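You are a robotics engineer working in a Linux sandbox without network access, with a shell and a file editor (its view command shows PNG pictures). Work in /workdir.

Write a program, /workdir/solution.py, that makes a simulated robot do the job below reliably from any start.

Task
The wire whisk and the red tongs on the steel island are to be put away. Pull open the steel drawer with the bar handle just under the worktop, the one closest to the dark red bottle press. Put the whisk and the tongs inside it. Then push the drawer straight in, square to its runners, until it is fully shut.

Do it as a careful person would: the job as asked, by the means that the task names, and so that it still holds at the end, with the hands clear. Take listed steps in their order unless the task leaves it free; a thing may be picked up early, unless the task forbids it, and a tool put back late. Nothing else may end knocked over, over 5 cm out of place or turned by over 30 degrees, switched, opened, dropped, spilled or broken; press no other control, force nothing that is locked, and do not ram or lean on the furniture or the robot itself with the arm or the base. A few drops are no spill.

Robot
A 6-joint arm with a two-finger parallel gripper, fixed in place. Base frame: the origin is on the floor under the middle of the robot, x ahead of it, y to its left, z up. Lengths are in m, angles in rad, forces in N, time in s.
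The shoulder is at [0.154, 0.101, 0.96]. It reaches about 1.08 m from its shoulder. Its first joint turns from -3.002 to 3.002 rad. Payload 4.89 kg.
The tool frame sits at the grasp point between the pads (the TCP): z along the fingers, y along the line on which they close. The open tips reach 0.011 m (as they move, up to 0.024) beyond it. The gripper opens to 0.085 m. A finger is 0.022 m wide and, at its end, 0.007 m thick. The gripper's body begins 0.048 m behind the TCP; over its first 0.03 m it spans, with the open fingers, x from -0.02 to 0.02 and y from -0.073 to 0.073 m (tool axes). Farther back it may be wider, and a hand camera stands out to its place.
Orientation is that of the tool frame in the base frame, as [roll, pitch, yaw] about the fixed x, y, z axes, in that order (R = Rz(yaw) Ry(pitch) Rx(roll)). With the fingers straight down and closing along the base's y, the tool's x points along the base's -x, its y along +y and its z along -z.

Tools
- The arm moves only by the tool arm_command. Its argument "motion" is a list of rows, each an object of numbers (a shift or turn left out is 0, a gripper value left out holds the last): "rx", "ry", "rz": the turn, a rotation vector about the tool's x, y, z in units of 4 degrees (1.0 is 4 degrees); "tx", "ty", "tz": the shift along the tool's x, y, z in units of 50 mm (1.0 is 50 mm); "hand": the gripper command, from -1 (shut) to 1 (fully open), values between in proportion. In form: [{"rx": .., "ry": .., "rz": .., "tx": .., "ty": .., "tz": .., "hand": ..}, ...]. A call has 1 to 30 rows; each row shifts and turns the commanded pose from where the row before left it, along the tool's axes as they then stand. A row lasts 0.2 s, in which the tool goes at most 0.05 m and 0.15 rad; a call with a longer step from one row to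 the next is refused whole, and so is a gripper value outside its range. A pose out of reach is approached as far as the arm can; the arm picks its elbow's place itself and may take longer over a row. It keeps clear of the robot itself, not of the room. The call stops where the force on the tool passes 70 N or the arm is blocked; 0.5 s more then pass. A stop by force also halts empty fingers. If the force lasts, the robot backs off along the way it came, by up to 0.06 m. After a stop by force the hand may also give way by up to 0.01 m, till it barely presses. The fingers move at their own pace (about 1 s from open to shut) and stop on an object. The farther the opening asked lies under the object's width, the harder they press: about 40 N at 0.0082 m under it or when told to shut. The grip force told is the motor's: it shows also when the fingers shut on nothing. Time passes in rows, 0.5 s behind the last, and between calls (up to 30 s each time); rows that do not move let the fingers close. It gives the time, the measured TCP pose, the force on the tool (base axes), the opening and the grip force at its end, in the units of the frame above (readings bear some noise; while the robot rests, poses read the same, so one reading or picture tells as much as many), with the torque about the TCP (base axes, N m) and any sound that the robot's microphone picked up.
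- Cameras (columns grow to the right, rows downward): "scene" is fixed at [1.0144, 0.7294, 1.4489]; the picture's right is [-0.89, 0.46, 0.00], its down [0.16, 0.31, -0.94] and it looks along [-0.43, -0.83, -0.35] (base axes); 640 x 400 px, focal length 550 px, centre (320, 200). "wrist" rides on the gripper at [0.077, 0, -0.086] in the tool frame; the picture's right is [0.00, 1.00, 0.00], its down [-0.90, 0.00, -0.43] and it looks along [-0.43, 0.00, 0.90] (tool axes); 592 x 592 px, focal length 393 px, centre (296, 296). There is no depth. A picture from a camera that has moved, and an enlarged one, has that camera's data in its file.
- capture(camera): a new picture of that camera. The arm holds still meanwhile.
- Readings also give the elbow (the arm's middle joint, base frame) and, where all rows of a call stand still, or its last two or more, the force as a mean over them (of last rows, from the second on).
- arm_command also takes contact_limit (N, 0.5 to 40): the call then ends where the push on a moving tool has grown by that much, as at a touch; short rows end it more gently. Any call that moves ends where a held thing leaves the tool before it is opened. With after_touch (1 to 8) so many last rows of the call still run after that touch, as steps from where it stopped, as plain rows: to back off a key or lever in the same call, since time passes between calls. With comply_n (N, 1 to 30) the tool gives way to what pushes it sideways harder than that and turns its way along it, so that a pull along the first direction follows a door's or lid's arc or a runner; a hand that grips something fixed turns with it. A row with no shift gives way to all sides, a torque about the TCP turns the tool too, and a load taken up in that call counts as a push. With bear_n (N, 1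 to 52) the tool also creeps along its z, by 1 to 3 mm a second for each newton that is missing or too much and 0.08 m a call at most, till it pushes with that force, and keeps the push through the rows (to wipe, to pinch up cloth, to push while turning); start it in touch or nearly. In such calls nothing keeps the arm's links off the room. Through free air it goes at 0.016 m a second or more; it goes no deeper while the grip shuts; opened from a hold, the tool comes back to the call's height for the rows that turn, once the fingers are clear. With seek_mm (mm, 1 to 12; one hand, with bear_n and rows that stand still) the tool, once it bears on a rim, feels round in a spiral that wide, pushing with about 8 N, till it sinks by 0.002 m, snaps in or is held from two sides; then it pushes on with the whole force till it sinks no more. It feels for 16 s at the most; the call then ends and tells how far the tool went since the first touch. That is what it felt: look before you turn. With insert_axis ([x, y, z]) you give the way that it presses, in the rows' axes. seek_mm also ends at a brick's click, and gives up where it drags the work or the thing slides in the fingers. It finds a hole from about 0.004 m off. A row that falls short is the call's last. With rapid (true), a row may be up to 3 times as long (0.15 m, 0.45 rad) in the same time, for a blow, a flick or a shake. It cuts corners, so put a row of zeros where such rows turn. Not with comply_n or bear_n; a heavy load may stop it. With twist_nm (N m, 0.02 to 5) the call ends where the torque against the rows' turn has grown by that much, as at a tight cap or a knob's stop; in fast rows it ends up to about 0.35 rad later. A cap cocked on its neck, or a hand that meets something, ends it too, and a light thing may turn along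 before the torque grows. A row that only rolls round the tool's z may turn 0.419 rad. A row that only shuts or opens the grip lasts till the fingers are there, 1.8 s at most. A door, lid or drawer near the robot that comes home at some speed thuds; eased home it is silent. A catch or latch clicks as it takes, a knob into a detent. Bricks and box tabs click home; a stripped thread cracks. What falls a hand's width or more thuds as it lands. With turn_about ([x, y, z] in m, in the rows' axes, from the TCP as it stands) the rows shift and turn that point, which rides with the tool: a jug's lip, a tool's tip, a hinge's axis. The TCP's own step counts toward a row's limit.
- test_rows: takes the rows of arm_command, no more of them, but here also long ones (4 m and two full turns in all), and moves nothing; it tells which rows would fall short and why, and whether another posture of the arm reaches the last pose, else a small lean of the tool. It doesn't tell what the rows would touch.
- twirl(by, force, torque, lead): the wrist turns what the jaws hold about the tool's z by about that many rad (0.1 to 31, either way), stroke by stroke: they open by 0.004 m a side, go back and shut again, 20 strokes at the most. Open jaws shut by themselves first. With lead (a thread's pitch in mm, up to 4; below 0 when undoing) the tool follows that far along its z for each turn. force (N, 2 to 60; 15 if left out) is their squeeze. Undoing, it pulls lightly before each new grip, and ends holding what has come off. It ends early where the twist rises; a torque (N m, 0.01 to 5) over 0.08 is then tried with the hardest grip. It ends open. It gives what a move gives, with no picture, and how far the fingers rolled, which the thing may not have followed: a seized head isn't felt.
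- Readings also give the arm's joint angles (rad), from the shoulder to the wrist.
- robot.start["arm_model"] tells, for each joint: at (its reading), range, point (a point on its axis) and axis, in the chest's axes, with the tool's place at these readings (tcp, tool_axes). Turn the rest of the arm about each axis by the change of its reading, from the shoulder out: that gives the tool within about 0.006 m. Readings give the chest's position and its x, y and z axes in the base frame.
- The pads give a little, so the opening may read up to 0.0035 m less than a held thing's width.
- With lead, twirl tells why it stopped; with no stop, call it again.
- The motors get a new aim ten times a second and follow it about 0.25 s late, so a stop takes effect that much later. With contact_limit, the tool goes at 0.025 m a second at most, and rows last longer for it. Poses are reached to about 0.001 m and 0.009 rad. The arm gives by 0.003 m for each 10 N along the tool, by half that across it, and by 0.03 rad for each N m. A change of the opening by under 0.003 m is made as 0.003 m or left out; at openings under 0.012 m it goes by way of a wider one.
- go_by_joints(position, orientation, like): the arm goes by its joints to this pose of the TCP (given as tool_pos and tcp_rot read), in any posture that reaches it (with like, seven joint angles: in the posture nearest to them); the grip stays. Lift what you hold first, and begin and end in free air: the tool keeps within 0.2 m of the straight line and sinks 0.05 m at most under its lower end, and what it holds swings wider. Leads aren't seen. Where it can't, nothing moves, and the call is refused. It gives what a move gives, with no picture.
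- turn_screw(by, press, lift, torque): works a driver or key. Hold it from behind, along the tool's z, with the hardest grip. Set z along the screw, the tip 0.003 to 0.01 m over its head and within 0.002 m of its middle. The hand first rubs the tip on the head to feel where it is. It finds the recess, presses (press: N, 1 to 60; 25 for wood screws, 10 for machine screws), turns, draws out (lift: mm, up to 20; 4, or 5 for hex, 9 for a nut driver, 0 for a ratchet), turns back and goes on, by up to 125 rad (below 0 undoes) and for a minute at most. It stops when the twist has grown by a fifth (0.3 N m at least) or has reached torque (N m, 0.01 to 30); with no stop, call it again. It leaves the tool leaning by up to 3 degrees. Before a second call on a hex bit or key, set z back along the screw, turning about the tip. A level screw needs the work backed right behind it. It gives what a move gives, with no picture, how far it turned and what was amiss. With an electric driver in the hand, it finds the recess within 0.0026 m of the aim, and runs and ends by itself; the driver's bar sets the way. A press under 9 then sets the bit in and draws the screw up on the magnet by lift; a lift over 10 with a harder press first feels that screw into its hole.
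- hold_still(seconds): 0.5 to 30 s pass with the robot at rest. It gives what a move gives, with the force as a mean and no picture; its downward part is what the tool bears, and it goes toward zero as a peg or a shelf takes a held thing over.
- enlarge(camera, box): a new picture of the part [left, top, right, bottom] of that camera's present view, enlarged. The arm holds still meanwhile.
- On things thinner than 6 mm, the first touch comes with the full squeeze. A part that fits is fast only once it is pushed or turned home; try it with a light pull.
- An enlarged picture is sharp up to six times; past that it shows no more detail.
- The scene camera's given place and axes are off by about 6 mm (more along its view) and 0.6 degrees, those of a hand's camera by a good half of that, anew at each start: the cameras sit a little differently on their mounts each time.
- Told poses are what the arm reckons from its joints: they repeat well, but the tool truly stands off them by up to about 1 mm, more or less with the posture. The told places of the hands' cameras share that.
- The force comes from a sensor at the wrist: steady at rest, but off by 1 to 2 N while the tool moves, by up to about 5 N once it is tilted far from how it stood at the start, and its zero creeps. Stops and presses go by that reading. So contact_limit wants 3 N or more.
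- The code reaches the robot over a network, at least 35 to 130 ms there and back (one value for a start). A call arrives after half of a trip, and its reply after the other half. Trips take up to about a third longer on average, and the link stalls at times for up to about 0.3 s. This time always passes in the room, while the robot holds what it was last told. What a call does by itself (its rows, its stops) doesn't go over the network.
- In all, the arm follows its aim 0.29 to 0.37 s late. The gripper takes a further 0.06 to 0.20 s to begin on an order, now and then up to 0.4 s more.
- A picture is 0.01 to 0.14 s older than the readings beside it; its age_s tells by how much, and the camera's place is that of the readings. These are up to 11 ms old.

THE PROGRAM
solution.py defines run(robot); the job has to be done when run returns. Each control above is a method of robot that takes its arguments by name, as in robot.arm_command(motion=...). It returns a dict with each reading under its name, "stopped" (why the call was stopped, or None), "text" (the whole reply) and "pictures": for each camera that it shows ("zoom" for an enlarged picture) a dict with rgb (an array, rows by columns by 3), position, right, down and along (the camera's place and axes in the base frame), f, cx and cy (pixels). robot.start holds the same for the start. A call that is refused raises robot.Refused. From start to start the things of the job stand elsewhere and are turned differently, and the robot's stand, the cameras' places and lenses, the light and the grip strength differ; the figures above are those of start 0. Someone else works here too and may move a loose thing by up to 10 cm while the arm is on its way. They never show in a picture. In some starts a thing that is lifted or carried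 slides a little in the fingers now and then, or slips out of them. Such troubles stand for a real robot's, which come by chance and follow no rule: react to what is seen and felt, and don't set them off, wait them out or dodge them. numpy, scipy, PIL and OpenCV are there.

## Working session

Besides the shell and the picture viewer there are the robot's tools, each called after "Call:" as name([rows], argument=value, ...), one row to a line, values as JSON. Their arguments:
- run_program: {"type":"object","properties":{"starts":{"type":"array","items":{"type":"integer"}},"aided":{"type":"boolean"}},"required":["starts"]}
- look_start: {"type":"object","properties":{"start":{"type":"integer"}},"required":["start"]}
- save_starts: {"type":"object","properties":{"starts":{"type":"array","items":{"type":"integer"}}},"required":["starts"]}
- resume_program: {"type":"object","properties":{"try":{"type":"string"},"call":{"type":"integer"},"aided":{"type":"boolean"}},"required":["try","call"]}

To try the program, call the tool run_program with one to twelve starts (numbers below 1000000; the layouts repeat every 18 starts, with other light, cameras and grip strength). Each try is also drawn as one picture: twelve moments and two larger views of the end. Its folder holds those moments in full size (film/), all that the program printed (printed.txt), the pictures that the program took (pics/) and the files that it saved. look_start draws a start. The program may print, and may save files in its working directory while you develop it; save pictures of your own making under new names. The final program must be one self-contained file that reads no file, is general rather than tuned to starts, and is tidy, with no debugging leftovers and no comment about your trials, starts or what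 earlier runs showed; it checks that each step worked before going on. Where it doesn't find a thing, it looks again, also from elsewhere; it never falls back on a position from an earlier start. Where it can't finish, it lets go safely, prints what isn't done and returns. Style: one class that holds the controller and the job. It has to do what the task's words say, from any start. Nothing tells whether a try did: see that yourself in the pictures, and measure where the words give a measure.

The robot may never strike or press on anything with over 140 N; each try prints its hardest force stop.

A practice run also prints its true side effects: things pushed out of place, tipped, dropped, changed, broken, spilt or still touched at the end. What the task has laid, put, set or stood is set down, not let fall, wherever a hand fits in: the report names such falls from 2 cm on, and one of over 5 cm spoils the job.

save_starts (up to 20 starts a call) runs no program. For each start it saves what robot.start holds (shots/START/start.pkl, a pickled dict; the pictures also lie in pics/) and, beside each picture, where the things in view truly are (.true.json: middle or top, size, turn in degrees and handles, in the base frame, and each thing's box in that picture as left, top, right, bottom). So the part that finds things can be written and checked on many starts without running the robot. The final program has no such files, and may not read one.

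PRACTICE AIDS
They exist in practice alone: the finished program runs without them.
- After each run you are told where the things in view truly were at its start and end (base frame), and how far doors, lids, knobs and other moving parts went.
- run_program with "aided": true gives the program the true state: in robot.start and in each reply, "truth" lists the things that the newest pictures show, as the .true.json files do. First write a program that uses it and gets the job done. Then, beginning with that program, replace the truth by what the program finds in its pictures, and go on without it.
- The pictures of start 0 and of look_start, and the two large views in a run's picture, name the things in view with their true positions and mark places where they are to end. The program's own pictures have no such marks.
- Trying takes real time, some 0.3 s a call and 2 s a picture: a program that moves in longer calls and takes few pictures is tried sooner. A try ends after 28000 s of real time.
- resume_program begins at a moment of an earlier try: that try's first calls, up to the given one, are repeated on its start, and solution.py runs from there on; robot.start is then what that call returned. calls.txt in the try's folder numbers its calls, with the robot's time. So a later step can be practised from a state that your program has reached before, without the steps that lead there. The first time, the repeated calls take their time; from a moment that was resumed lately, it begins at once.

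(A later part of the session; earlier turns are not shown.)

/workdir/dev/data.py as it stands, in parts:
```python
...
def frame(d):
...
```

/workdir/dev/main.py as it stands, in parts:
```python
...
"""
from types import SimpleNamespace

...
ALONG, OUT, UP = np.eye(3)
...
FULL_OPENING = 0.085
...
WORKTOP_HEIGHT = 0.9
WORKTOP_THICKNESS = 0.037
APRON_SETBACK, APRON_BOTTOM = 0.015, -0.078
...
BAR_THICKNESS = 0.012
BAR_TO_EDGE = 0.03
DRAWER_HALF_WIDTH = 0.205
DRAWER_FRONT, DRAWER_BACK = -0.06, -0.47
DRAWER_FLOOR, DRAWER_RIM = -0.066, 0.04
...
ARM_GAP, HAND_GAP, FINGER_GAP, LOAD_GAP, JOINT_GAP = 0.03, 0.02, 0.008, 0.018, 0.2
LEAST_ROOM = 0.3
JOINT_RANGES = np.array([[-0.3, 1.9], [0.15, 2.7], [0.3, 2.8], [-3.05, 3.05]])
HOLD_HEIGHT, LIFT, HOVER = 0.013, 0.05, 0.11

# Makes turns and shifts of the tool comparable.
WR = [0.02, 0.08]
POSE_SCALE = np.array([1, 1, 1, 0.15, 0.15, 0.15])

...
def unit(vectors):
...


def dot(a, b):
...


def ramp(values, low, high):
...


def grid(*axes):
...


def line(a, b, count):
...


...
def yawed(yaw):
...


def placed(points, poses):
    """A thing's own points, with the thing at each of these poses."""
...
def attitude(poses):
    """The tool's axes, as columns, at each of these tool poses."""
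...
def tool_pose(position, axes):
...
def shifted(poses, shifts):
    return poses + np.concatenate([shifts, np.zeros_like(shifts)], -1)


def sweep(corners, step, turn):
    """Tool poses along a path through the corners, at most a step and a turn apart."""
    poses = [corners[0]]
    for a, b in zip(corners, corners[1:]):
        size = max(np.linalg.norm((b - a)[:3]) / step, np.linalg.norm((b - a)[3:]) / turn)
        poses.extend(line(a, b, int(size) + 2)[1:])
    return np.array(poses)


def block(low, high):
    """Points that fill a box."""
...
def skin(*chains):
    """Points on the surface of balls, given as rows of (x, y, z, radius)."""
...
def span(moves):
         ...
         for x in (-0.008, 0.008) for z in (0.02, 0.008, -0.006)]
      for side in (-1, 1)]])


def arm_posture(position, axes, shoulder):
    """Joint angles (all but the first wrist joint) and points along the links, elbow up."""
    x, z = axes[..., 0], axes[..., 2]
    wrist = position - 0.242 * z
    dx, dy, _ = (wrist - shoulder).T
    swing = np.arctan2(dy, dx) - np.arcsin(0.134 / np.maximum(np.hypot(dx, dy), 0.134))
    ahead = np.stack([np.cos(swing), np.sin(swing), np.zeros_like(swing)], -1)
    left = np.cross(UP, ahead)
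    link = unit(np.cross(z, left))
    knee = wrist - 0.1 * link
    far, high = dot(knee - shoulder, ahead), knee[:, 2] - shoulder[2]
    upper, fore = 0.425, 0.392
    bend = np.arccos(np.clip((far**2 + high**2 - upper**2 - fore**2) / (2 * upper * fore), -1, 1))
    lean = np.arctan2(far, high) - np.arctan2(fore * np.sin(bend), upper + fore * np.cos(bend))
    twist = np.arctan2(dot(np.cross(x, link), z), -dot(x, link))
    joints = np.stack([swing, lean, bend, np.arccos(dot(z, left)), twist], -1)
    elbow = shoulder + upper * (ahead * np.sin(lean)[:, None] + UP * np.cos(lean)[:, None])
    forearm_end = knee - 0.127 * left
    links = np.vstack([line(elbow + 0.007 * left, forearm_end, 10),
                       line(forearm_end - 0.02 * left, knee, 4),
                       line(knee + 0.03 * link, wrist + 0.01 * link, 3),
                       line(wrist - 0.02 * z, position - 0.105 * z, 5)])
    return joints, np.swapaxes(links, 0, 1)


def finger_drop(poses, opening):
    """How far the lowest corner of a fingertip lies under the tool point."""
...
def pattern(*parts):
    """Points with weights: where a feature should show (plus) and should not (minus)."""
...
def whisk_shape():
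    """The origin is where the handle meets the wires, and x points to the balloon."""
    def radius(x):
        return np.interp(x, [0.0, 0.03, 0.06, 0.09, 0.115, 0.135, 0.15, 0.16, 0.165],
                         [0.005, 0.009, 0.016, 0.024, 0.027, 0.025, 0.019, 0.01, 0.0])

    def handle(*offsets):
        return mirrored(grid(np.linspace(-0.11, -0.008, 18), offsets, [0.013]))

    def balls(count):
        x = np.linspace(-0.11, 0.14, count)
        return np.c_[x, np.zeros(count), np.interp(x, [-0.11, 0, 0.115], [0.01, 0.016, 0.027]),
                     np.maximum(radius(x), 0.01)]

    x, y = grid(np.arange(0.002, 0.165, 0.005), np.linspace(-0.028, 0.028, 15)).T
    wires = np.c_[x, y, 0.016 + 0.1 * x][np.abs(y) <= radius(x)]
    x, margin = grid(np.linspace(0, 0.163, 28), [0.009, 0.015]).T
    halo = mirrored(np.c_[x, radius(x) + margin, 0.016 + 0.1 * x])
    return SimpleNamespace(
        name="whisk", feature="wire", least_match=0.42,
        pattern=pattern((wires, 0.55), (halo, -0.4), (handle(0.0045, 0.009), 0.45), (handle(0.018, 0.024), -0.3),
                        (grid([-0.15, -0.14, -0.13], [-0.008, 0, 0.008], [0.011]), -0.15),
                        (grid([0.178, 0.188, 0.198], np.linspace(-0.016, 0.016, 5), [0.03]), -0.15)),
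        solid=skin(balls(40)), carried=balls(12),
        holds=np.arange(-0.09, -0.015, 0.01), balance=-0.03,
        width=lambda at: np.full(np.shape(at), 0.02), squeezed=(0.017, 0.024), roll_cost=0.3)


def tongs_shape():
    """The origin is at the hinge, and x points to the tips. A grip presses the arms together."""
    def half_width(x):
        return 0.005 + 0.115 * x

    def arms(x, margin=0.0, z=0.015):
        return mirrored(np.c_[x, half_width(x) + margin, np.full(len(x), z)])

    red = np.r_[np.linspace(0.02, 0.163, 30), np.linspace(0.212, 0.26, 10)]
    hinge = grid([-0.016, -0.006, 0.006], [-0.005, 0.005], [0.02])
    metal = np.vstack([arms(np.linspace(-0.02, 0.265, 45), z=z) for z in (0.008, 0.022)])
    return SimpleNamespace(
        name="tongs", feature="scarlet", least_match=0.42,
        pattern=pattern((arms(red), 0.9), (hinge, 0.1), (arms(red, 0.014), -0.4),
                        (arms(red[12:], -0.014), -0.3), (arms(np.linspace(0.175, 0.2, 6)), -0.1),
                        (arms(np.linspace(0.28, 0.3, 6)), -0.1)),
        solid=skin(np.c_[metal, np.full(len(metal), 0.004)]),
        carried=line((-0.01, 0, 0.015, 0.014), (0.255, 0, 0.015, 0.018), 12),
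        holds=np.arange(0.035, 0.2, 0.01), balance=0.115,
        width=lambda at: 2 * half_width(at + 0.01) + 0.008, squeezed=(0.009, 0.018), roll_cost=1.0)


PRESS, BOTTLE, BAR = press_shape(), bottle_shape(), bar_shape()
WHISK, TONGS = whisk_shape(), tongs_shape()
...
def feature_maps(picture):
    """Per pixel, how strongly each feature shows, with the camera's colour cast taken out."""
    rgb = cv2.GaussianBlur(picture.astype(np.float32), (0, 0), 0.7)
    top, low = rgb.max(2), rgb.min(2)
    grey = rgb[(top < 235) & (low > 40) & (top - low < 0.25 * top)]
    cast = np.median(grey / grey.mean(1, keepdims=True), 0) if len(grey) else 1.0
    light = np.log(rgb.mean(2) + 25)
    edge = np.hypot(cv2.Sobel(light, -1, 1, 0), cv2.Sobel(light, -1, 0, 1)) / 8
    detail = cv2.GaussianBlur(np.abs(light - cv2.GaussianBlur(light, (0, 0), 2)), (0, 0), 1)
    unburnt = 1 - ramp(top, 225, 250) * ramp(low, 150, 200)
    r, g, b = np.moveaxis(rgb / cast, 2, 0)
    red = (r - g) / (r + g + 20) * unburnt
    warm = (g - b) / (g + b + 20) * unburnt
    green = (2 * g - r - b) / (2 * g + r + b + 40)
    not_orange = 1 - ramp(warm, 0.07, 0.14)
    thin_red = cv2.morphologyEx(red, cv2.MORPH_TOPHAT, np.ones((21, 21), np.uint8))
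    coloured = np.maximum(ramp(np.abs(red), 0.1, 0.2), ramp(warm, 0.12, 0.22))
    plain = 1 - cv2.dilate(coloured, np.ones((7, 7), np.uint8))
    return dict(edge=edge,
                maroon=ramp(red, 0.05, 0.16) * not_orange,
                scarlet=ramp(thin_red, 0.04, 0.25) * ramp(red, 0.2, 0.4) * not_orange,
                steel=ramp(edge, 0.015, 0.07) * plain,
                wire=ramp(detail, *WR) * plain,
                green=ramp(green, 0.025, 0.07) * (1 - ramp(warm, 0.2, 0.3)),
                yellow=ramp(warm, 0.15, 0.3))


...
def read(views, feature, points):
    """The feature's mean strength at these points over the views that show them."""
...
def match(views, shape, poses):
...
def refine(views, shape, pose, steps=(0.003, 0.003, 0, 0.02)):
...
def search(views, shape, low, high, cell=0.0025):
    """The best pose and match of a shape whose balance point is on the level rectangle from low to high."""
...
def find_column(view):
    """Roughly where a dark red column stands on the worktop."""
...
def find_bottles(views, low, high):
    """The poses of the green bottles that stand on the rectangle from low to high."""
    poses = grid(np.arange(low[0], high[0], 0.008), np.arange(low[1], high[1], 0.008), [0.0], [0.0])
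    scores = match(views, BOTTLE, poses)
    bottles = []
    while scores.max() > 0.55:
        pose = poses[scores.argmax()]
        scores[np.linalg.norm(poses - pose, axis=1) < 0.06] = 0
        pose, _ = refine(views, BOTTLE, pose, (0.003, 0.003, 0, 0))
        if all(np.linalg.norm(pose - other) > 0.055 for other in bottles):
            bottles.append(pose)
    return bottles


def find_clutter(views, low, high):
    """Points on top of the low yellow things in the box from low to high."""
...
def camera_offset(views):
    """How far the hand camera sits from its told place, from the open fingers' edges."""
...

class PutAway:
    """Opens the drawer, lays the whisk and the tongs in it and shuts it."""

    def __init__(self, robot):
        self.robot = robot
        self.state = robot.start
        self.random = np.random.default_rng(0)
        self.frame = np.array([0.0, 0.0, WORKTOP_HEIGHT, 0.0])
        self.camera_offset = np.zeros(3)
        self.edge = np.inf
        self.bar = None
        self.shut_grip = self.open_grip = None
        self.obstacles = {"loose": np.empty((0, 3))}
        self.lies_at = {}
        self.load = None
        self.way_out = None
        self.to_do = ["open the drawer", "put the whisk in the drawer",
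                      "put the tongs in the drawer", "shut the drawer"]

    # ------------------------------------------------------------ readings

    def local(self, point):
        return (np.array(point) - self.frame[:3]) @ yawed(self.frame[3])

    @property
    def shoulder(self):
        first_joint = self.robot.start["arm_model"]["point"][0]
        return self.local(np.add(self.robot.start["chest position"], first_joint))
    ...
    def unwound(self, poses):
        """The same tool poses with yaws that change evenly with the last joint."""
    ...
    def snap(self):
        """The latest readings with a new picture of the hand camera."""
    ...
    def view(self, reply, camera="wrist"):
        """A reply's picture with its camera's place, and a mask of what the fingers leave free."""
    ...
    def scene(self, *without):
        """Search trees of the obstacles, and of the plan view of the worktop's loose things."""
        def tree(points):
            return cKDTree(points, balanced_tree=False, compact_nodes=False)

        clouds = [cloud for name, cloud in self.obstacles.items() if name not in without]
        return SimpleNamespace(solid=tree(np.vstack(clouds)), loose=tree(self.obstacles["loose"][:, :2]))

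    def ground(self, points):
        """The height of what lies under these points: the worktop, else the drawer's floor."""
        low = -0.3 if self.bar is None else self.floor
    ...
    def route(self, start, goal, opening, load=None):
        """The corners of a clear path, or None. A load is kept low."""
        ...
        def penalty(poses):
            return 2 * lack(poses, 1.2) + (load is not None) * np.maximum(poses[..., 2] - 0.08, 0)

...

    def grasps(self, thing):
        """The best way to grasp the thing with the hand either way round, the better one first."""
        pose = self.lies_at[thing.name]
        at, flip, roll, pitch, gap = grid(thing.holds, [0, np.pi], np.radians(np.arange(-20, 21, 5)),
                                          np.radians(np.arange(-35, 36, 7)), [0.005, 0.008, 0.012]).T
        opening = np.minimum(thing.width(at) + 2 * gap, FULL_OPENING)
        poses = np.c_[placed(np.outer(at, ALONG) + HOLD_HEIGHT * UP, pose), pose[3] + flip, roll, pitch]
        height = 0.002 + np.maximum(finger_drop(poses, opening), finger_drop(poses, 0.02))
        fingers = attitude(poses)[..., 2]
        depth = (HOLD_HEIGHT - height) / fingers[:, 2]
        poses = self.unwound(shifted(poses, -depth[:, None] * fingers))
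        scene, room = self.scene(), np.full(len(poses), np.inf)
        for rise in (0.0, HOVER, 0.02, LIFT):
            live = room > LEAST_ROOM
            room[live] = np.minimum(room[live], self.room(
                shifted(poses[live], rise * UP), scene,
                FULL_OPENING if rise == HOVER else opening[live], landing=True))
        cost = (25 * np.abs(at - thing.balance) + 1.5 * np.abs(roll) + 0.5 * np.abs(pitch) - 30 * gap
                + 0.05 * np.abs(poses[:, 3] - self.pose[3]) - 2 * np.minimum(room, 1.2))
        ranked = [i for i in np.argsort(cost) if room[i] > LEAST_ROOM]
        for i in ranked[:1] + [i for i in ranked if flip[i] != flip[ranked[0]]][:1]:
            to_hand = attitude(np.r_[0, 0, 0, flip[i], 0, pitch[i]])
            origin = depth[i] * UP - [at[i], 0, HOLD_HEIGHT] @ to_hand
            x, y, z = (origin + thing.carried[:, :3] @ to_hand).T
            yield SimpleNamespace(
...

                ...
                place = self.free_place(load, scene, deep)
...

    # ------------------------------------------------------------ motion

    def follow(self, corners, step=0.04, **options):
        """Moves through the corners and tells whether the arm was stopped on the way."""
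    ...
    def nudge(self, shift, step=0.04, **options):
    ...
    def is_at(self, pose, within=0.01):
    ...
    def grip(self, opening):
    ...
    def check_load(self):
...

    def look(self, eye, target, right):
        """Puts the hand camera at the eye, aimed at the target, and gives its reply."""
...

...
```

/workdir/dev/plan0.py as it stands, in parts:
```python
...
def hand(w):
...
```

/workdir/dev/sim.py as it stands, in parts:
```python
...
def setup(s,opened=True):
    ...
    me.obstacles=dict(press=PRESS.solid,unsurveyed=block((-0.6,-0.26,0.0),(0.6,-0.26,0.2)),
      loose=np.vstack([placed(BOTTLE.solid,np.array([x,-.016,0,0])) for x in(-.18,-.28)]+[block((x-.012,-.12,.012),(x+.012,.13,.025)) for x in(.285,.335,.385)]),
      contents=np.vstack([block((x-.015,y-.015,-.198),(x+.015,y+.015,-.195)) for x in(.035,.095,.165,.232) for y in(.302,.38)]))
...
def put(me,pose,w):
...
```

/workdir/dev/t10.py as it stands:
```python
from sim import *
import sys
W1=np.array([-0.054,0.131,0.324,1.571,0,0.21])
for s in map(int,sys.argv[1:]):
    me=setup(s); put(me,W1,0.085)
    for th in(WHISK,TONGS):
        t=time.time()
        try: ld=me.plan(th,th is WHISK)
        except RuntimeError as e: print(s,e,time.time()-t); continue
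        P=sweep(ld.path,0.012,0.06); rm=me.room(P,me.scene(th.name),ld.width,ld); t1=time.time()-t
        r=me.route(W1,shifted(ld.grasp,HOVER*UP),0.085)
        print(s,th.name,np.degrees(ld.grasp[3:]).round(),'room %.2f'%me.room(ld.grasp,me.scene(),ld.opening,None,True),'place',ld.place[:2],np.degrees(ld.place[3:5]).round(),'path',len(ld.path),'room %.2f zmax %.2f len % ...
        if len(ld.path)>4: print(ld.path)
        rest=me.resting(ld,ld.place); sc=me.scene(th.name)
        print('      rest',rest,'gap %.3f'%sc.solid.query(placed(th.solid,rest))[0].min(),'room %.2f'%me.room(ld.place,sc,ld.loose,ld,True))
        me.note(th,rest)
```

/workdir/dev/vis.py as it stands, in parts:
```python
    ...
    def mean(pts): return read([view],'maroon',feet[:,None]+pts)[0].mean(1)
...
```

```bash
cd /workdir; cp dev/main.py dev/main_v2.py; python - <<'E'
s=open('dev/main.py').read()
s=s.replace("WR = [0.02, 0.08]\n","").replace("ramp(detail, *WR)","ramp(detail, 0.015, 0.06)").replace("least_match=0.42,\n        pattern=pattern((wires","least_match=0.46,\n        pattern=pattern((wires")
s=s.replace("holds=np.arange(0.035, 0.2, 0.01), balance=0.115","holds=np.arange(0.04, 0.2, 0.015), balance=0.115")
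s=s.replace("HOLD_HEIGHT, LIFT, HOVER = 0.013, 0.05, 0.11\n","""
# Heights over the worktop: of a lying thing's axis, and of the tool as it carries and as it hovers.
HOLD_HEIGHT, CARRY_HEIGHT, HOVER_HEIGHT = 0.013, 0.08, 0.14
""")
s=s.replace('''def sweep(corners''','''def backward(poses):
    """Per unit of height, the way back from these tool poses in the plane of the fingers' lean."""
    way = -attitude(poses * [1, 1, 1, 1, 1, 0])[..., 2]
    return way / way[..., 2:]


def raised(poses, ways, height):
    return shifted(poses, (height - poses[..., 2:3]) * ways)


def sweep(corners''')
s=s.replace('''def arm_posture(''','''# The robot's own mast and head, from its chest.
MAST = skin(line((-0.107, -0.175, 0.0, 0.05), (-0.107, -0.175, 0.55, 0.05), 30),
            line((-0.04, -0.057, 0.5, 0.025), (0.0, -0.057, 0.5, 0.025), 3))


def arm_posture(''').replace("for side in (-1, 1)]])\n\n\n# The robot's own","for side in (-1, 1)]])\n\n# The robot's own")
a=s.index("class PutAway")
s=s[:a]+'''class PutAway:
    """Opens the drawer, lays the whisk and the tongs in it and shuts it."""

    def __init__(self, robot):
        self.robot = robot
        self.state = robot.start
        self.random = np.random.default_rng(0)
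        self.frame = np.array([0.0, 0.0, WORKTOP_HEIGHT, 0.0])
        self.camera_offset = np.zeros(3)
        self.first_look = None
        self.edge = np.inf
        self.bar = self.shut_bar = self.shut_grip = None
        self.runner = OUT
        self.obstacles = {"bottles": np.empty((0, 3)), "clutter": np.empty((0, 3))}
        self.left = {thing.name: thing for thing in (WHISK, TONGS)}
        self.lies_at = {}
        self.load = None
        self.way_out = None

'''+s[s.index("    # ------------------------------------------------------------ readings"):]
s=s.replace('''        clouds = [cloud for name, cloud in self.obstacles.items() if name not in without]
        return SimpleNamespace(solid=tree(np.vstack(clouds)), loose=tree(self.obstacles["loose"][:, :2]))
''','''        clouds = [cloud for name, cloud in self.obstacles.items() if name not in without]
        mast = self.local(MAST + self.robot.start["chest position"])
        loose = np.vstack([self.obstacles["bottles"], self.obstacles["clutter"]])
        return SimpleNamespace(solid=tree(np.vstack([mast, *clouds])), loose=tree(loose[:, :2]))
''')
s=s.replace("np.maximum(poses[..., 2] - 0.08, 0)","np.maximum(poses[..., 2] - CARRY_HEIGHT, 0)")
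a=s.index("    def grasps("); b=s.index("    # ------------------------------------------------------------ motion")
s=s[:a]+'''    def room_between(self, low, high, scene, opening, load=None):
        """For pairs of tool poses, the least room on the straight way from one down to the other."""
        room, opening = np.full(len(low), np.inf), np.broadcast_to(opening, len(low))
        for share in (0.0, 0.5, 1.0, 0.1, 0.2, 0.3, 0.4, 0.65, 0.8):
            live = room > LEAST_ROOM
            poses = (low + share * (high - low))[live]
            room[live] = np.minimum(room[live], self.room(poses, scene, opening[live], load, landing=True))
        return room

    def grasps(self, thing, scene):
        """The best way to grasp the thing with the hand either way round, the better one first."""
        pose, inside = self.lies_at[thing.name], self.is_in_drawer(thing)
        rolls = np.arange(-35, 36, 7) if inside else np.arange(-20, 21, 5)
        at, flip, roll, pitch, gap, rise = grid(
            thing.holds, [0, np.pi], np.radians(rolls), np.radians(np.arange(-35, 36, 7)),
            [0.005, 0.008, 0.012], [0.002, 0.011]).T
        opening = np.minimum(thing.width(at) + 2 * gap, FULL_OPENING)
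        poses = np.c_[placed(np.outer(at, ALONG) + HOLD_HEIGHT * UP, pose), pose[3] + flip, roll, pitch]
        height = rise + np.maximum(finger_drop(poses, opening), finger_drop(poses, 0.02))
        fingers = attitude(poses)[..., 2]
        depth = (HOLD_HEIGHT - height) / fingers[:, 2]
        poses = self.unwound(shifted(poses, -depth[:, None] * fingers))
        ways = backward(poses) if inside else np.tile(UP, (len(poses), 1))
        room = self.room_between(poses, raised(poses, ways, HOVER_HEIGHT), scene, opening)
        cost = (25 * np.abs(at - thing.balance) + 1.5 * np.abs(roll) + 0.5 * np.abs(pitch) - 30 * gap
                + 150 * rise + 0.05 * np.abs(poses[:, 3] - self.pose[3]) - 2 * np.minimum(room, 1.2))
        ranked = [i for i in np.argsort(cost) if room[i] > LEAST_ROOM]
        for i in ranked[:1] + [i for i in ranked if flip[i] != flip[ranked[0]]][:1]:
            to_hand = attitude(np.r_[0, 0, 0, flip[i], 0, pitch[i]])
            origin = depth[i] * UP - [at[i], 0, HOLD_HEIGHT] @ to_hand
            x, y, z = (origin + thing.carried[:, :3] @ to_hand).T
            yield SimpleNamespace(
                thing=thing, grasp=poses[i], way=ways[i], origin=origin, flip=flip[i],
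                opening=opening[i], width=sum(thing.squeezed) / 2, released=thing.width(at[i]) + 0.01,
                balls=np.c_[x, y, np.zeros_like(x), z, thing.carried[:, 3], np.full_like(x, LOAD_GAP)])

    def resting(self, load, poses):
        """How the load lies in the drawer when it is let go at these tool poses."""
        rest = poses[..., :4] - [0, 0, 0, load.flip]
        rest[..., :3] += attitude(poses) @ load.origin
        rest[..., 2] = self.floor
        return rest

    def free_place(self, load, scene):
        """The tool pose that lays the load across a free part of the drawer's floor, or None.

        The first thing goes as far back as it can, to leave room for the second.
        """
        side, y, yaw, roll = grid([-0.02, 0, 0.02], np.arange(self.edge - 0.04, self.bar[1] - 0.08, 0.005),
                                  np.radians([-6, 0, 6, 174, 180, 186]), np.radians(np.arange(-35, 36, 7))).T
        poses = np.c_[self.bar[0] + side, y, np.zeros_like(y), yaw, roll, np.full_like(y, load.grasp[5])]
        poses[:, :2] -= (attitude(poses) @ load.balls[:, [0, 1, 3]].mean(0))[:, :2]
        poses[:, 2] = self.floor + 0.002 + finger_drop(poses, load.width)
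        poses = self.unwound(poses)
        room = self.room_between(poses, raised(poses, backward(poses), CARRY_HEIGHT), scene, load.released, load)
        live = room > LEAST_ROOM
        if not live.any():
            return None
        cost = (load.thing.roll_cost * np.abs(roll) + 3 * np.abs(side) + 0.5 * np.abs(np.sin(yaw))
                + (15 if len(self.left) > 1 else 1) * y + 0.08 * np.abs(poses[:, 3] - load.grasp[3])
                - 2 * np.minimum(room, 0.8))[live]
        lying = placed(load.thing.solid[::97], self.resting(load, poses[live]))
        cost -= 50 * np.minimum(scene.solid.query(lying, distance_upper_bound=0.02)[0].min(1), 0.015)
        return poses[live][cost.argmin()]

    def plan(self):
        """Which thing to take next and how, where to lay it and the path between, or None.

        The hand comes close to small, low things only where there is no other way.
        """
        things = [thing for name, thing in self.left.items() if name in self.lies_at]
        for low_things, thing in product([(), ("clutter", "contents")], things):
            scene = self.scene(thing.name, *low_things)
            for load in self.grasps(thing, self.scene(*low_things)):
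                lifted = raised(load.grasp, load.way, CARRY_HEIGHT)
                lift = line(shifted(load.grasp, 0.04 * load.way), lifted, 12)
                load.place = self.free_place(load, scene)
                if load.place is None or self.room(lift, scene, load.width, load, landing=True).min() < 0:
                    continue
                above = raised(load.place, backward(load.place), CARRY_HEIGHT)
                load.path = self.route(lifted, above, load.width, load)
                if load.path is not None:
                    return load
        return None

'''+s[b:]
s=s.replace("from types import","from itertools import product\nfrom types import")
a=s.index("    def look(self")
s=s[:a]+'''    def look(self, eye, target, right=ALONG):
        """Aims the hand camera at the target from the eye, or from a little nearer, and gives its reply."""
        along = unit(np.subtract(target, eye))
        right = unit(right - along * dot(right, along))
        start = self.view(self.robot.start)
        to_camera = attitude(start.tool).T @ start.axes.T
        axes = np.c_[right, np.cross(along, right), along] @ to_camera.T
        pose = tool_pose(eye - axes @ attitude(start.tool).T @ (start.eye - start.tool[:3]), axes)
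        poses = self.unwound(shifted(pose, np.outer([0.0, 0.02, 0.04, 0.06, 0.08], along)))
        self.go(poses[np.minimum(self.room(poses, self.scene(), FULL_OPENING), 0.5).argmax()])
        if self.opening < FULL_OPENING - 0.003:
            self.grip(FULL_OPENING)
        return self.snap()

    def look_at_worktop(self, x):
        return self.look((x, 0.225, 0.39), (x, -0.075, 0.0))

    def look_at_front(self, x, y):
        return self.view(self.look((x, min(y + 0.36, 0.6), 0.12), (x - 0.03, y, -0.16)))

    # ------------------------------------------------------------ finding things

    def find_press(self):
        """Finds the press and takes its frame."""
        self.nudge(max(0.33 - self.pose[2], 0.0) * UP)
        foot = find_column(self.view(self.robot.start, "scene"))
        others = [self.shoulder * [1, 1, 0] + 0.82 * yawed(bearing)[:, 0] for bearing in (0, 0.6, -0.6, 1.1, -1.1)]
        for foot in [foot] + others:
            ahead = unit((foot - self.shoulder) * [1, 1, 0])
            self.first_look = self.look(foot - 0.38 * ahead + 0.48 * UP, foot, np.cross(UP, ahead))
            plate, quality = search([self.view(self.first_look)], PRESS, foot - [0.3, 0.3, 0], foot + [0.3, 0.3, 0])
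            if quality > 0.5:
                break
        else:
            raise RuntimeError("the bottle press cannot be seen")
        if dot(yawed(plate[3])[:, 1], self.shoulder - plate[:3]) < 0:
            plate[3] += np.pi
        self.take_frame(plate)
        self.obstacles["press"] = PRESS.solid
        self.obstacles["unsurveyed"] = block((-0.6, -0.26, 0.0), (0.6, -0.26, 0.2))

    def take_frame(self, pose):
        self.frame = np.r_[placed(pose[:3], self.frame)[0], self.frame[3] + pose[3]]

    def map_worktop(self, views):
        low, high = (-0.45, -0.25, 0.0), (0.55, 0.16, 0.025)
        self.obstacles["bottles"] = placed(BOTTLE.solid, find_bottles(views, low, high)).reshape(-1, 3)
        self.obstacles["clutter"] = find_clutter(views, low, high)

    def find_drawer(self):
        """Measures the press, maps what stands round it and finds the bar of the nearest drawer."""
        replies = [self.first_look, self.look_at_worktop(-0.05), self.look_at_worktop(0.17)]
        self.camera_offset = np.zeros(3)
        self.camera_offset = camera_offset([self.view(reply) for reply in replies])
        self.take_frame(refine([self.view(reply) for reply in replies], PRESS, np.zeros(4),
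                               (0.003, 0.003, 0.003, 0.02))[0])
        views = [self.view(reply) for reply in replies]
        self.map_worktop(views)
        self.edge = 0.25
        poses = grid(np.arange(-0.35, 0.35, 0.006), np.arange(0.15, 0.25, 0.02),
                     np.arange(-0.25, -0.05, 0.005), [0.0])
        for x in (0.15, 0.0, 0.3):
            front = self.look_at_front(x, 0.195)
            bar = poses[match([front], BAR, poses).argmax()]
            sight = bar + np.outer(np.arange(-0.08, 0.08, 0.003), np.r_[unit(bar[:3] - front.eye), 0])
            bar = sight[match([front, *views], BAR, sight).argmax()]
            bar, quality = refine([front, *views], BAR, bar, (0.002, 0.002, 0.002, 0))
            if quality > 0.5:
                self.shut_bar = bar[:3]
                self.note_edge(bar[1] - BAR_TO_EDGE)
                self.note_drawer(self.shut_bar)
                return
        raise RuntimeError("the drawer's bar cannot be seen")

    def sight_bar(self):
        """Looks how far out the drawer stands."""
        front = self.look_at_front(*self.bar[:2])
        bars = self.shut_bar + np.outer(np.arange(-0.02, 0.36, 0.001), self.runner)
        scores = match([front], BAR, np.c_[bars, np.zeros(len(bars))])
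        if scores.max() > 0.4:
            self.note_drawer(bars[scores.argmax()])

    def note_edge(self, y):
        self.edge, apron = y, y - APRON_SETBACK
        self.obstacles["edge"] = np.vstack([block((-0.45, y, -WORKTOP_THICKNESS), (0.7, y, 0.0)),
                                            block((-0.45, apron, APRON_BOTTOM), (0.7, apron, -WORKTOP_THICKNESS))])

    def note_drawer(self, bar):
        self.bar = bar
        self.obstacles["drawer"] = BAR.solid + bar

    def note(self, thing, pose):
        if pose is None:
            self.lies_at.pop(thing.name, None)
            self.obstacles.pop(thing.name, None)
        else:
            self.lies_at[thing.name] = pose
            self.obstacles[thing.name] = placed(thing.solid, pose)

    def is_in_drawer(self, thing):
        return thing.name in self.lies_at and self.lies_at[thing.name][2] < APRON_BOTTOM

    def unseen(self):
        return [thing for name, thing in self.left.items() if name not in self.lies_at]

    def survey_worktop(self, things, places):
        """Looks at the worktop from these places, maps what stands there and searches it for the things."""
        views = [self.view(self.look_at_worktop(x)) for x in places]
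        self.map_worktop(views)
        for thing in things:
            pose, quality = search(views, thing, (-0.35, -0.22, 0.0), (0.45, self.edge - 0.025, 0.0))
            self.note(thing, pose if quality > thing.least_match else None)

    def survey_drawer(self, things=()):
        """Looks into the open drawer, maps what it holds and searches it for the things."""
        views = [self.view(self.look((self.bar[0] + side, self.edge + out, 0.2),
                                     (self.bar[0], self.edge + 0.04, self.floor)))
                 for side, out in ((-0.04, 0.3), (0.04, 0.2))]
        low = self.bar + [0.02 - DRAWER_HALF_WIDTH, DRAWER_BACK + 0.02, DRAWER_FLOOR]
        high = self.bar + [DRAWER_HALF_WIDTH - 0.02, DRAWER_FRONT - 0.015, DRAWER_FLOOR + 0.006]
        self.obstacles["contents"] = find_clutter(views, low, high)
        for thing in things:
            pose, quality = search(views, thing, low, high)
            self.note(thing, pose if quality > thing.least_match else None)

    def locate(self):
        """Finds the things that are still to be put away, looking farther for any that is missing."""
        self.survey_worktop(self.left.values(), (0.17, -0.05))
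        if self.unseen():
            self.survey_drawer(self.unseen())
        if self.unseen():
            self.survey_worktop(self.unseen(), (0.28, 0.07, -0.15))

    def confirm(self, thing):
        """Checks in a new picture that the thing fits best where it was last seen."""
        known = self.lies_at[thing.name]
        along, across, turn = grid(np.arange(-0.1, 0.101, 0.005), np.arange(-0.03, 0.031, 0.002),
                                   np.arange(-0.06, 0.061, 0.03)).T
        poses = np.c_[placed(np.c_[along, across - turn * thing.balance, 0 * turn], known), known[3] + turn]
        scores = match([self.view(self.snap())], thing, poses)
        in_place = scores[(np.abs(along) < 0.028) & (np.abs(across) < 0.009)].max()
        if in_place < max(0.18, scores.max() - 0.07):
            raise RuntimeError(f"the {thing.name} is no longer where it was seen")

    # ------------------------------------------------------------ the drawer

    def take_bar(self):
        """Grips the bar from above and in front. If the fingers miss it, it is looked for again."""
        grasp = self.unwound(np.r_[self.bar, np.pi, np.radians(42), 0.0])
        fingers = attitude(grasp)[:, 2]
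        self.go(shifted(grasp, -0.13 * fingers))
        self.grip(0.036)
        self.follow([shifted(grasp, -0.05 * fingers)])
        self.follow([shifted(grasp, -0.002 * fingers)], 0.02, contact_limit=8)
        if not self.is_at(grasp) or abs(self.grip(0.0) - BAR_THICKNESS) > 0.004:
            self.leave_bar()
            if self.shut_grip is None:
                self.find_drawer()
            else:
                self.sight_bar()
            raise RuntimeError("the fingers missed the drawer's bar")

    def leave_bar(self):
        self.grip(0.036)
        self.nudge(-0.13 * attitude(self.pose)[:, 2])

    def open_drawer(self):
        self.take_bar()
        start = self.pose
        if self.shut_grip is None:
            self.shut_grip = start
        self.nudge(0.36 * self.runner, 0.02, comply_n=8, contact_limit=15)
        held = abs(self.opening - BAR_THICKNESS) < 0.004
        self.note_drawer(self.bar + (self.pose - start)[:3])
        travel = (self.pose - self.shut_grip)[:3]
        self.leave_bar()
        if not held:
            self.sight_bar()
        if not held or travel[1] < 0.29:
            raise RuntimeError("the drawer did not come right out")
        self.runner = unit(travel)

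    def shut_drawer(self):
        """Pushes the drawer along its runners, slowly at the end, till it meets its stop."""
        self.take_bar()
        start = self.pose
        way = dot((start - self.shut_grip)[:3], self.runner)
        if not self.nudge(-max(way - 0.008, 0.001) * self.runner, 0.02, comply_n=8, contact_limit=20):
            self.nudge(-0.02 * self.runner, 0.001, contact_limit=10)
        felt = dot((self.pose - self.shut_grip)[:3], self.runner)
        self.note_drawer(self.bar + (self.pose - start)[:3])
        self.leave_bar()
        self.sight_bar()
        if felt > 0.003 or dot(self.bar - self.shut_bar, self.runner) > 0.008:
            raise RuntimeError("the drawer is not fully shut")

    # ------------------------------------------------------------ the things

    def pick(self, load):
        thing, hover = load.thing, raised(load.grasp, load.way, HOVER_HEIGHT)
        self.grip(load.opening)
        self.go(hover)
        self.way_out = hover
        self.follow([shifted(load.grasp, 0.075 * load.way)])
        self.confirm(thing)
        self.follow([load.grasp], 0.02, contact_limit=5)
        if not self.is_at(load.grasp, 0.006):
            raise RuntimeError(f"the fingers met something on their way down to the {thing.name}")
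        self.confirm(thing)
        load.width = self.grip(0.0)
        if not thing.squeezed[0] < load.width < thing.squeezed[1]:
            self.grip(load.opening)
            raise RuntimeError(f"the fingers missed the {thing.name}")
        self.note(thing, None)
        self.load = load
        self.follow([load.path[0]], 0.02)
        self.check_load()
        self.way_out = None

    def lower(self, above, place):
        """Takes the load down from above to its place, and tells whether it rests there.

        If it has tipped in the fingers, one end touches first: the hand then tips to level it.
        """
        back = (above - place)[:3] / (above - place)[2]
        self.way_out = above
        if above[2] - place[2] > 0.16:
            self.follow([shifted(place, 0.16 * back)], 0.025)
        for _ in range(4):
            self.check_load()
            self.nudge((place[2] - 0.012 - self.pose[2]) * back, 0.02, contact_limit=5)
            self.check_load()
            short = self.pose[2] - place[2]
            if short < 0.015:
                return True
            before = self.state["ft_torque"]
            self.nudge(-0.003 * back)
            twist = np.subtract(self.state["ft_torque"], before) @ yawed(self.frame[3]) @ attitude(self.pose)[:, 1]
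            self.nudge(0.005 * back)
            low_end = np.max(np.sign(twist) * self.load.balls[:, 0]) if self.load and abs(twist) > 0.08 else 0
            if not low_end:
                break
            level = self.pose - [0, 0, 0, 0, 0, np.sign(twist) * min(short / low_end, 0.35)]
            if abs(level[5]) > 0.9 or self.follow([level], 0.01, contact_limit=8):
                break
        return False

    def release(self):
        load, pose = self.load, self.pose
        self.nudge((0.001 + max(finger_drop(pose, load.released) - finger_drop(pose, load.width), 0)) * UP)
        self.load = None
        self.grip(load.released)

    def withdraw(self):
        """Takes the hand back out by the way that it went in."""
        if self.way_out is not None:
            self.follow([self.way_out], 0.03)
            self.way_out = None

    def put_down(self):
        load, thing = self.load, self.load.thing
        self.follow(load.path[1:], 0.025)
        self.check_load()
        if not self.is_at(load.path[-1]):
            self.go(load.path[-1])
        if not self.lower(load.path[-1], load.place):
            raise RuntimeError(f"the {thing.name} did not go down into the drawer")
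        self.release()
        self.withdraw()
        self.survey_drawer([thing])
        if not self.is_in_drawer(thing):
            raise RuntimeError(f"the {thing.name} cannot be seen in the drawer")

    def let_go(self):
        """Frees the hand. What it still holds is laid back where it was taken from."""
        self.withdraw()
        if self.load is None:
            return
        try:
            self.go(self.load.path[0])
            self.lower(self.load.path[0], self.load.grasp)
        except RuntimeError:
            if self.load is not None:
                self.way_out = self.pose
                self.nudge(-0.4 * UP, 0.02, contact_limit=6)
        if self.load is not None:
            self.release()
        self.withdraw()

    def fill_drawer(self):
        if "contents" not in self.obstacles:
            self.survey_drawer()
        while self.left:
            self.locate()
            load = self.plan()
            if load is not None:
                self.pick(load)
                self.put_down()
                del self.left[load.thing.name]
                continue
            self.left = {name: thing for name, thing in self.left.items() if not self.is_in_drawer(thing)}
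            if self.left:
                raise RuntimeError(f"the {' and the '.join(self.left)} cannot be seen or reached")

    def run(self):
        steps, troubles = [self.find_press, self.find_drawer, self.open_drawer, self.fill_drawer, self.shut_drawer], 0
        while steps and troubles < MOST_TROUBLES:
            try:
                steps[0]()
                steps.pop(0)
            except (RuntimeError, self.robot.Refused) as trouble:
                print(f"Trouble: {trouble}.")
                troubles += 1
                self.let_go()
        if steps:
            undone = (["open the drawer"] * (self.open_drawer in steps)
                      + [f"put the {name} in the drawer" for name in self.left] + ["shut the drawer"])
            print(f"Not done: {', '.join(undone)}.")
        else:
            print("Done: the whisk and the tongs are in the drawer, and it is shut.")


def run(robot):
    PutAway(robot).run()
'''
s=s.replace("LEAST_ROOM = 0.3\n","LEAST_ROOM = 0.3\nMOST_TROUBLES = 12\n")
s=s.replace('''            bottles.append(pose)
    return bottles''','''            bottles.append(pose)
    return np.reshape(bottles, (-1, 4))''')
s=s.replace('''    return poses + np.concatenate([shifts, np.zeros_like(shifts)], -1)''','''    return poses + np.concatenate([shifts, np.zeros_like(shifts)], -1)''')
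open('dev/main.py','w').write(s)

s=open('dev/sim.py').read()
s=s.replace("loose=np.vstack([placed(BOTTLE.solid,np.array([x,-.016,0,0])) for x in(-.18,-.28)]+[block","bottles=np.vstack([placed(BOTTLE.solid,np.array([x,-.016,0,0])) for x in(-.18,-.28)]),clutter=np.vstack([block")
open('dev/sim.py','w').write(s)
open('dev/t10.py','w').write('''from sim import *
import sys
W1=np.array([-0.054,0.131,0.324,1.571,0,0.21])
def go(me,tag):
    put(me,W1,0.085)
    while me.left:
        t=time.time(); ld=me.plan()
        if ld is None: print(tag,'NONE',list(me.left),round(time.time()-t)); return
        th=ld.thing; P=sweep(ld.path,0.012,0.06); rm=me.room(P,me.scene(th.name),ld.width,ld); t1=time.time()-t
        r=me.route(W1,raised(ld.grasp,ld.way,HOVER_HEIGHT),ld.opening)
        rest=me.resting(ld,ld.place)
        print(tag,th.name,np.degrees(ld.grasp[3:]).round(),'z %.3f o %.3f room %.2f'%(ld.grasp[2],ld.opening,me.room(ld.grasp,me.scene(),ld.opening,None,True)),'rest',rest[[0,1,3]],np.degrees(ld.place[4]).round(),'path',len(ld.path),'room %.2f zmax %.2f len %.2f cpu %.0f'%(rm.min(),P[:,2].max(),span(np.diff(P,axis=0)).sum(),t1),None if r is None else len(r),flush=True)
        me.note(th,rest); del me.left[th.name]
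if __name__=='__main__':
    for s in map(int,sys.argv[1:]): go(setup(s),s)
''')
E
cd dev; (timeout 550 python t10.py 0 1 4 6 7 > /tmp/a.txt & timeout 550 python t10.py 9 10 11 12 15 > /tmp/b.txt; wait); cat /tmp/a.txt /tmp/b.txt
```

```text
0 whisk [270.  -5. -28.] z 0.029 o 0.044 room 1.21 rest [0.135 0.174 0.   ] 35.0 path 2 room 1.20 zmax 0.08 len 0.48 cpu 3 2
0 tongs [88. 15.  0.] z 0.029 o 0.071 room 1.20 rest [ 0.272  0.238 -3.142] -7.0 path 2 room 1.50 zmax 0.08 len 0.31 cpu 4 2
1 whisk [97. 10.  0.] z 0.028 o 0.044 room 1.26 rest [0.135 0.169 0.   ] 35.0 path 4 room 1.24 zmax 0.08 len 0.38 cpu 5 2
1 tongs [90. 15. 21.] z 0.031 o 0.071 room 1.34 rest [0.273 0.233 3.142] 7.0 path 4 room 1.14 zmax 0.08 len 0.37 cpu 4 2
4 whisk [270.   0. -28.] z 0.028 o 0.044 room 1.28 rest [0.136 0.173 0.105] 35.0 path 2 room 1.21 zmax 0.08 len 0.47 cpu 3 2
4 tongs [90. 15.  7.] z 0.030 o 0.071 room 1.21 rest [0.272 0.238 3.142] 7.0 path 4 room 1.21 zmax 0.08 len 0.34 cpu 4 2
6 whisk [90.  0. -7.] z 0.027 o 0.044 room 1.06 rest [ 0.166  0.171 -3.037] -35.0 path 2 room 1.26 zmax 0.08 len 0.36 cpu 5 2
6 tongs [90. 15. 21.] z 0.031 o 0.071 room 1.34 rest [0.273 0.233 3.142] 7.0 path 4 room 1.17 zmax 0.08 len 0.37 cpu 5 2
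7 whisk [270.   0. -21.] z 0.028 o 0.044 room 1.23 rest [0.135 0.174 0.   ] 35.0 path 2 room 1.20 zmax 0.08 len 0.48 cpu 4 2
7 tongs [176.  15.   7.] z 0.030 o 0.071 room 1.14 rest [0.272 0.238 3.142] 7.0 path 2 room 0.77 zmax 0.08 len 0.22 cpu 4 2
9 whisk [270.  -5. -28.] z 0.029 o 0.044 room 1.23 rest [0.135 0.174 0.   ] 35.0 path 2 room 1.20 zmax 0.08 len 0.48 cpu 4 2
9 tongs [180. -20.  21.] z 0.033 o 0.067 room 0.85 rest [0.047 0.243 0.   ] 7.0 path 8 room 1.04 zmax 0.22 len 1.02 cpu 13 4
10 whisk [273.   0. -21.] z 0.028 o 0.044 room 1.47 rest [0.135 0.174 0.   ] 35.0 path 2 room 1.20 zmax 0.08 len 0.47 cpu 4 2
10 tongs [99. 15. 21.] z 0.031 o 0.071 room 1.25 rest [ 0.273  0.238 -3.142] -7.0 path 4 room 1.17 zmax 0.08 len 0.39 cpu 4 2
11 whisk [270.  -5. -28.] z 0.029 o 0.044 room 1.08 rest [0.115 0.174 0.   ] 35.0 path 2 room 1.20 zmax 0.08 len 0.48 cpu 3 2
11 tongs [94. 15.  0.] z 0.029 o 0.071 room 1.23 rest [ 0.272  0.238 -3.142] -7.0 path 2 room 1.34 zmax 0.08 len 0.33 cpu 4 2
12 whisk [90. 10. 21.] z 0.030 o 0.044 room 0.97 rest [0.135 0.169 0.   ] -35.0 path 2 room 0.83 zmax 0.08 len 0.48 cpu 3 2
12 tongs [89.  0. 14.] z 0.028 o 0.071 room 1.42 rest [0.272 0.233 3.142] 7.0 path 4 room 1.27 zmax 0.08 len 0.36 cpu 5 2
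15 whisk [88.  0.  0.] z 0.026 o 0.030 room 0.64 rest [ 0.166  0.171 -3.037] -35.0 path 2 room 1.01 zmax 0.08 len 0.38 cpu 4 2
15 tongs [90. 15. 28.] z 0.031 o 0.071 room 1.31 rest [0.272 0.233 3.142] 7.0 path 4 room 1.24 zmax 0.08 len 0.37 cpu 5 2
```

```bash
cd /workdir/dev; cat > g9.py <<'E'
from g1 import *
import time
def sc(me,reply,thing,known):
    along, across, turn = grid(np.arange(-0.1, 0.101, 0.005), np.arange(-0.03, 0.031, 0.002),np.arange(-0.06, 0.061, 0.03)).T
    poses = np.c_[placed(np.c_[along, across - turn * thing.balance, 0 * turn], known), known[3] + turn]
    scores = match([me.view(reply)], thing, poses)
    ip=scores[(np.abs(along) < 0.028) & (np.abs(across) < 0.009)].max()
    return '%.2f/%.2f%s'%(ip,scores.max(),'*' if ip<max(.18,scores.max()-.07) else ' ')
for f in sorted(glob.glob(f'/workdir/runs/{sys.argv[1]}/cap*.pkl')):
    d=f.split('/')[-2]; n=int(f[-6:-4])
    if n<8: continue
    me,reply=load(d,n)
    if me.pose[2]>0.15 or me.pose[1]>0.17 and me.pose[2]>0: continue
    cand=[th for th in (WHISK,TONGS) if th.name in me.lies_at]
    th=min(cand,key=lambda th:np.linalg.norm(placed(np.array([[th.balance,0,0]]),me.lies_at[th.name])[0]-me.pose[:3]))
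    k=me.lies_at[th.name]; tr=((me.truth[th.name]-k)[:3]@yawed(k[3]))[:2] if th.name in me.truth else None
    print(d,n,th.name,'z %.2f'%me.pose[2],tr,'|',*[sc(me,reply,th,np.r_[placed(np.array([o+[0]]),k)[0],k[3]]) for o in ([0,0],[.05,0],[-.05,0],[.09,0],[-.09,0],[0,.02],[0,-.06],[0.03,.08])])
E
python g9.py '014_*'
```

```text
014_start11 9 whisk z 0.14 [-0.  0.] | 0.52/0.52  0.34/0.52* 0.46/0.52  0.32/0.52* 0.44/0.52* 0.12/0.52* 0.04/0.05* 0.01/0.07*
014_start11 10 whisk z 0.03 [-0.  0.] | 0.21/0.21  0.15/0.21* 0.19/0.21  0.10/0.21* 0.14/0.21* 0.04/0.21* 0.02/0.02* 0.00/0.00*
014_start11 15 tongs z 0.14 [ 0.01 -0.  ] | 0.89/0.89  0.37/0.89* 0.29/0.89* 0.26/0.89* 0.18/0.89* 0.04/0.89* 0.06/0.07* 0.03/0.04*
014_start11 16 tongs z 0.03 [ 0.01 -0.  ] | 0.43/0.43  0.27/0.43* 0.19/0.43* 0.21/0.43* 0.13/0.43* 0.02/0.43* 0.02/0.05* 0.00/0.04*
014_start12 9 whisk z 0.14 [0. 0.] | 0.50/0.50  0.34/0.50* 0.45/0.50  0.25/0.50* 0.41/0.50* 0.15/0.50* 0.05/0.06* 0.07/0.08*
014_start12 10 whisk z 0.03 [0. 0.] | 0.26/0.26  0.20/0.26  0.21/0.26  0.12/0.26* 0.17/0.26* 0.07/0.26* 0.01/0.01* 0.04/0.06*
014_start12 15 tongs z 0.14 [ 0.01 -0.  ] | 0.72/0.72  0.31/0.72* 0.36/0.72* 0.21/0.72* 0.21/0.72* 0.04/0.72* 0.02/0.07* 0.01/0.04*
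014_start12 16 tongs z 0.03 [ 0.01 -0.  ] | 0.42/0.42  0.15/0.42* 0.42/0.42  0.10/0.29* 0.17/0.42* 0.08/0.42* 0.03/0.11* 0.00/0.03*
014_start3 9 whisk z 0.14 [-0.  0.] | 0.38/0.38  0.28/0.38* 0.37/0.38  0.23/0.38* 0.30/0.38* 0.08/0.38* 0.08/0.09* 0.01/0.08*
014_start3 10 whisk z 0.03 [-0.06  0.  ] | 0.26/0.33  0.22/0.31* 0.32/0.33  0.10/0.26* 0.33/0.33  0.15/0.33* 0.01/0.07* 0.02/0.04*
014_start3 13 whisk z 0.14 [-0.  0.] | 0.45/0.45  0.29/0.45* 0.44/0.45  0.26/0.45* 0.37/0.45* 0.12/0.45* 0.05/0.05* 0.01/0.07*
014_start3 14 whisk z 0.03 [-0.  0.] | 0.23/0.23  0.18/0.23* 0.23/0.23  0.12/0.22* 0.18/0.23  0.05/0.23* 0.03/0.04* 0.01/0.01*
014_start3 19 tongs z 0.14 [ 0.01 -0.  ] | 0.70/0.70  0.32/0.70* 0.36/0.70* 0.21/0.70* 0.20/0.70* 0.06/0.70* 0.00/0.07* 0.00/0.05*
014_start3 20 tongs z 0.03 [ 0.01 -0.  ] | 0.53/0.53  0.32/0.53* 0.47/0.53  0.24/0.50* 0.25/0.53* 0.07/0.53* 0.00/0.09* 0.00/0.02*
014_start7 9 whisk z 0.14 [-0.  0.] | 0.49/0.49  0.37/0.49* 0.44/0.49  0.27/0.49* 0.39/0.49* 0.26/0.49* 0.06/0.06* 0.00/0.02*
014_start7 12 whisk z 0.14 [-0.01  0.01] | 0.50/0.50  0.34/0.50* 0.45/0.50  0.27/0.50* 0.38/0.50* 0.25/0.50* 0.00/0.04* 0.00/0.01*
014_start7 13 whisk z 0.03 [-0.01  0.01] | 0.23/0.23  0.21/0.23  0.22/0.23  0.13/0.23* 0.15/0.23* 0.11/0.23* 0.03/0.04* 0.00/0.00*
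014_start7 18 tongs z 0.14 [0.01 0.  ] | 0.74/0.74  0.30/0.74* 0.41/0.74* 0.25/0.74* 0.18/0.74* 0.03/0.74* 0.02/0.07* 0.00/0.05*
014_start7 19 tongs z 0.03 [0.01 0.  ] | 0.45/0.45  0.27/0.45* 0.38/0.45  0.20/0.45* 0.14/0.45* 0.07/0.45* 0.00/0.07* 0.00/0.02*
014_start9 9 whisk z 0.14 [-0.  0.] | 0.49/0.49  0.35/0.49* 0.44/0.49  0.24/0.49* 0.40/0.49* 0.15/0.49* 0.04/0.05* 0.01/0.02*
014_start9 10 whisk z 0.03 [-0.  0.] | 0.34/0.34  0.24/0.34* 0.31/0.34  0.11/0.34* 0.22/0.34* 0.07/0.34* 0.03/0.03* 0.01/0.02*
014_start9 15 tongs z 0.14 [ 0. -0.] | 0.75/0.75  0.36/0.75* 0.43/0.75* 0.29/0.75* 0.18/0.75* 0.17/0.75* 0.04/0.07* 0.04/0.05*
014_start9 16 tongs z 0.03 [ 0. -0.] | 0.46/0.46  0.29/0.46* 0.18/0.46* 0.25/0.46* 0.18/0.46* 0.08/0.46* 0.05/0.09* 0.04/0.09*
```

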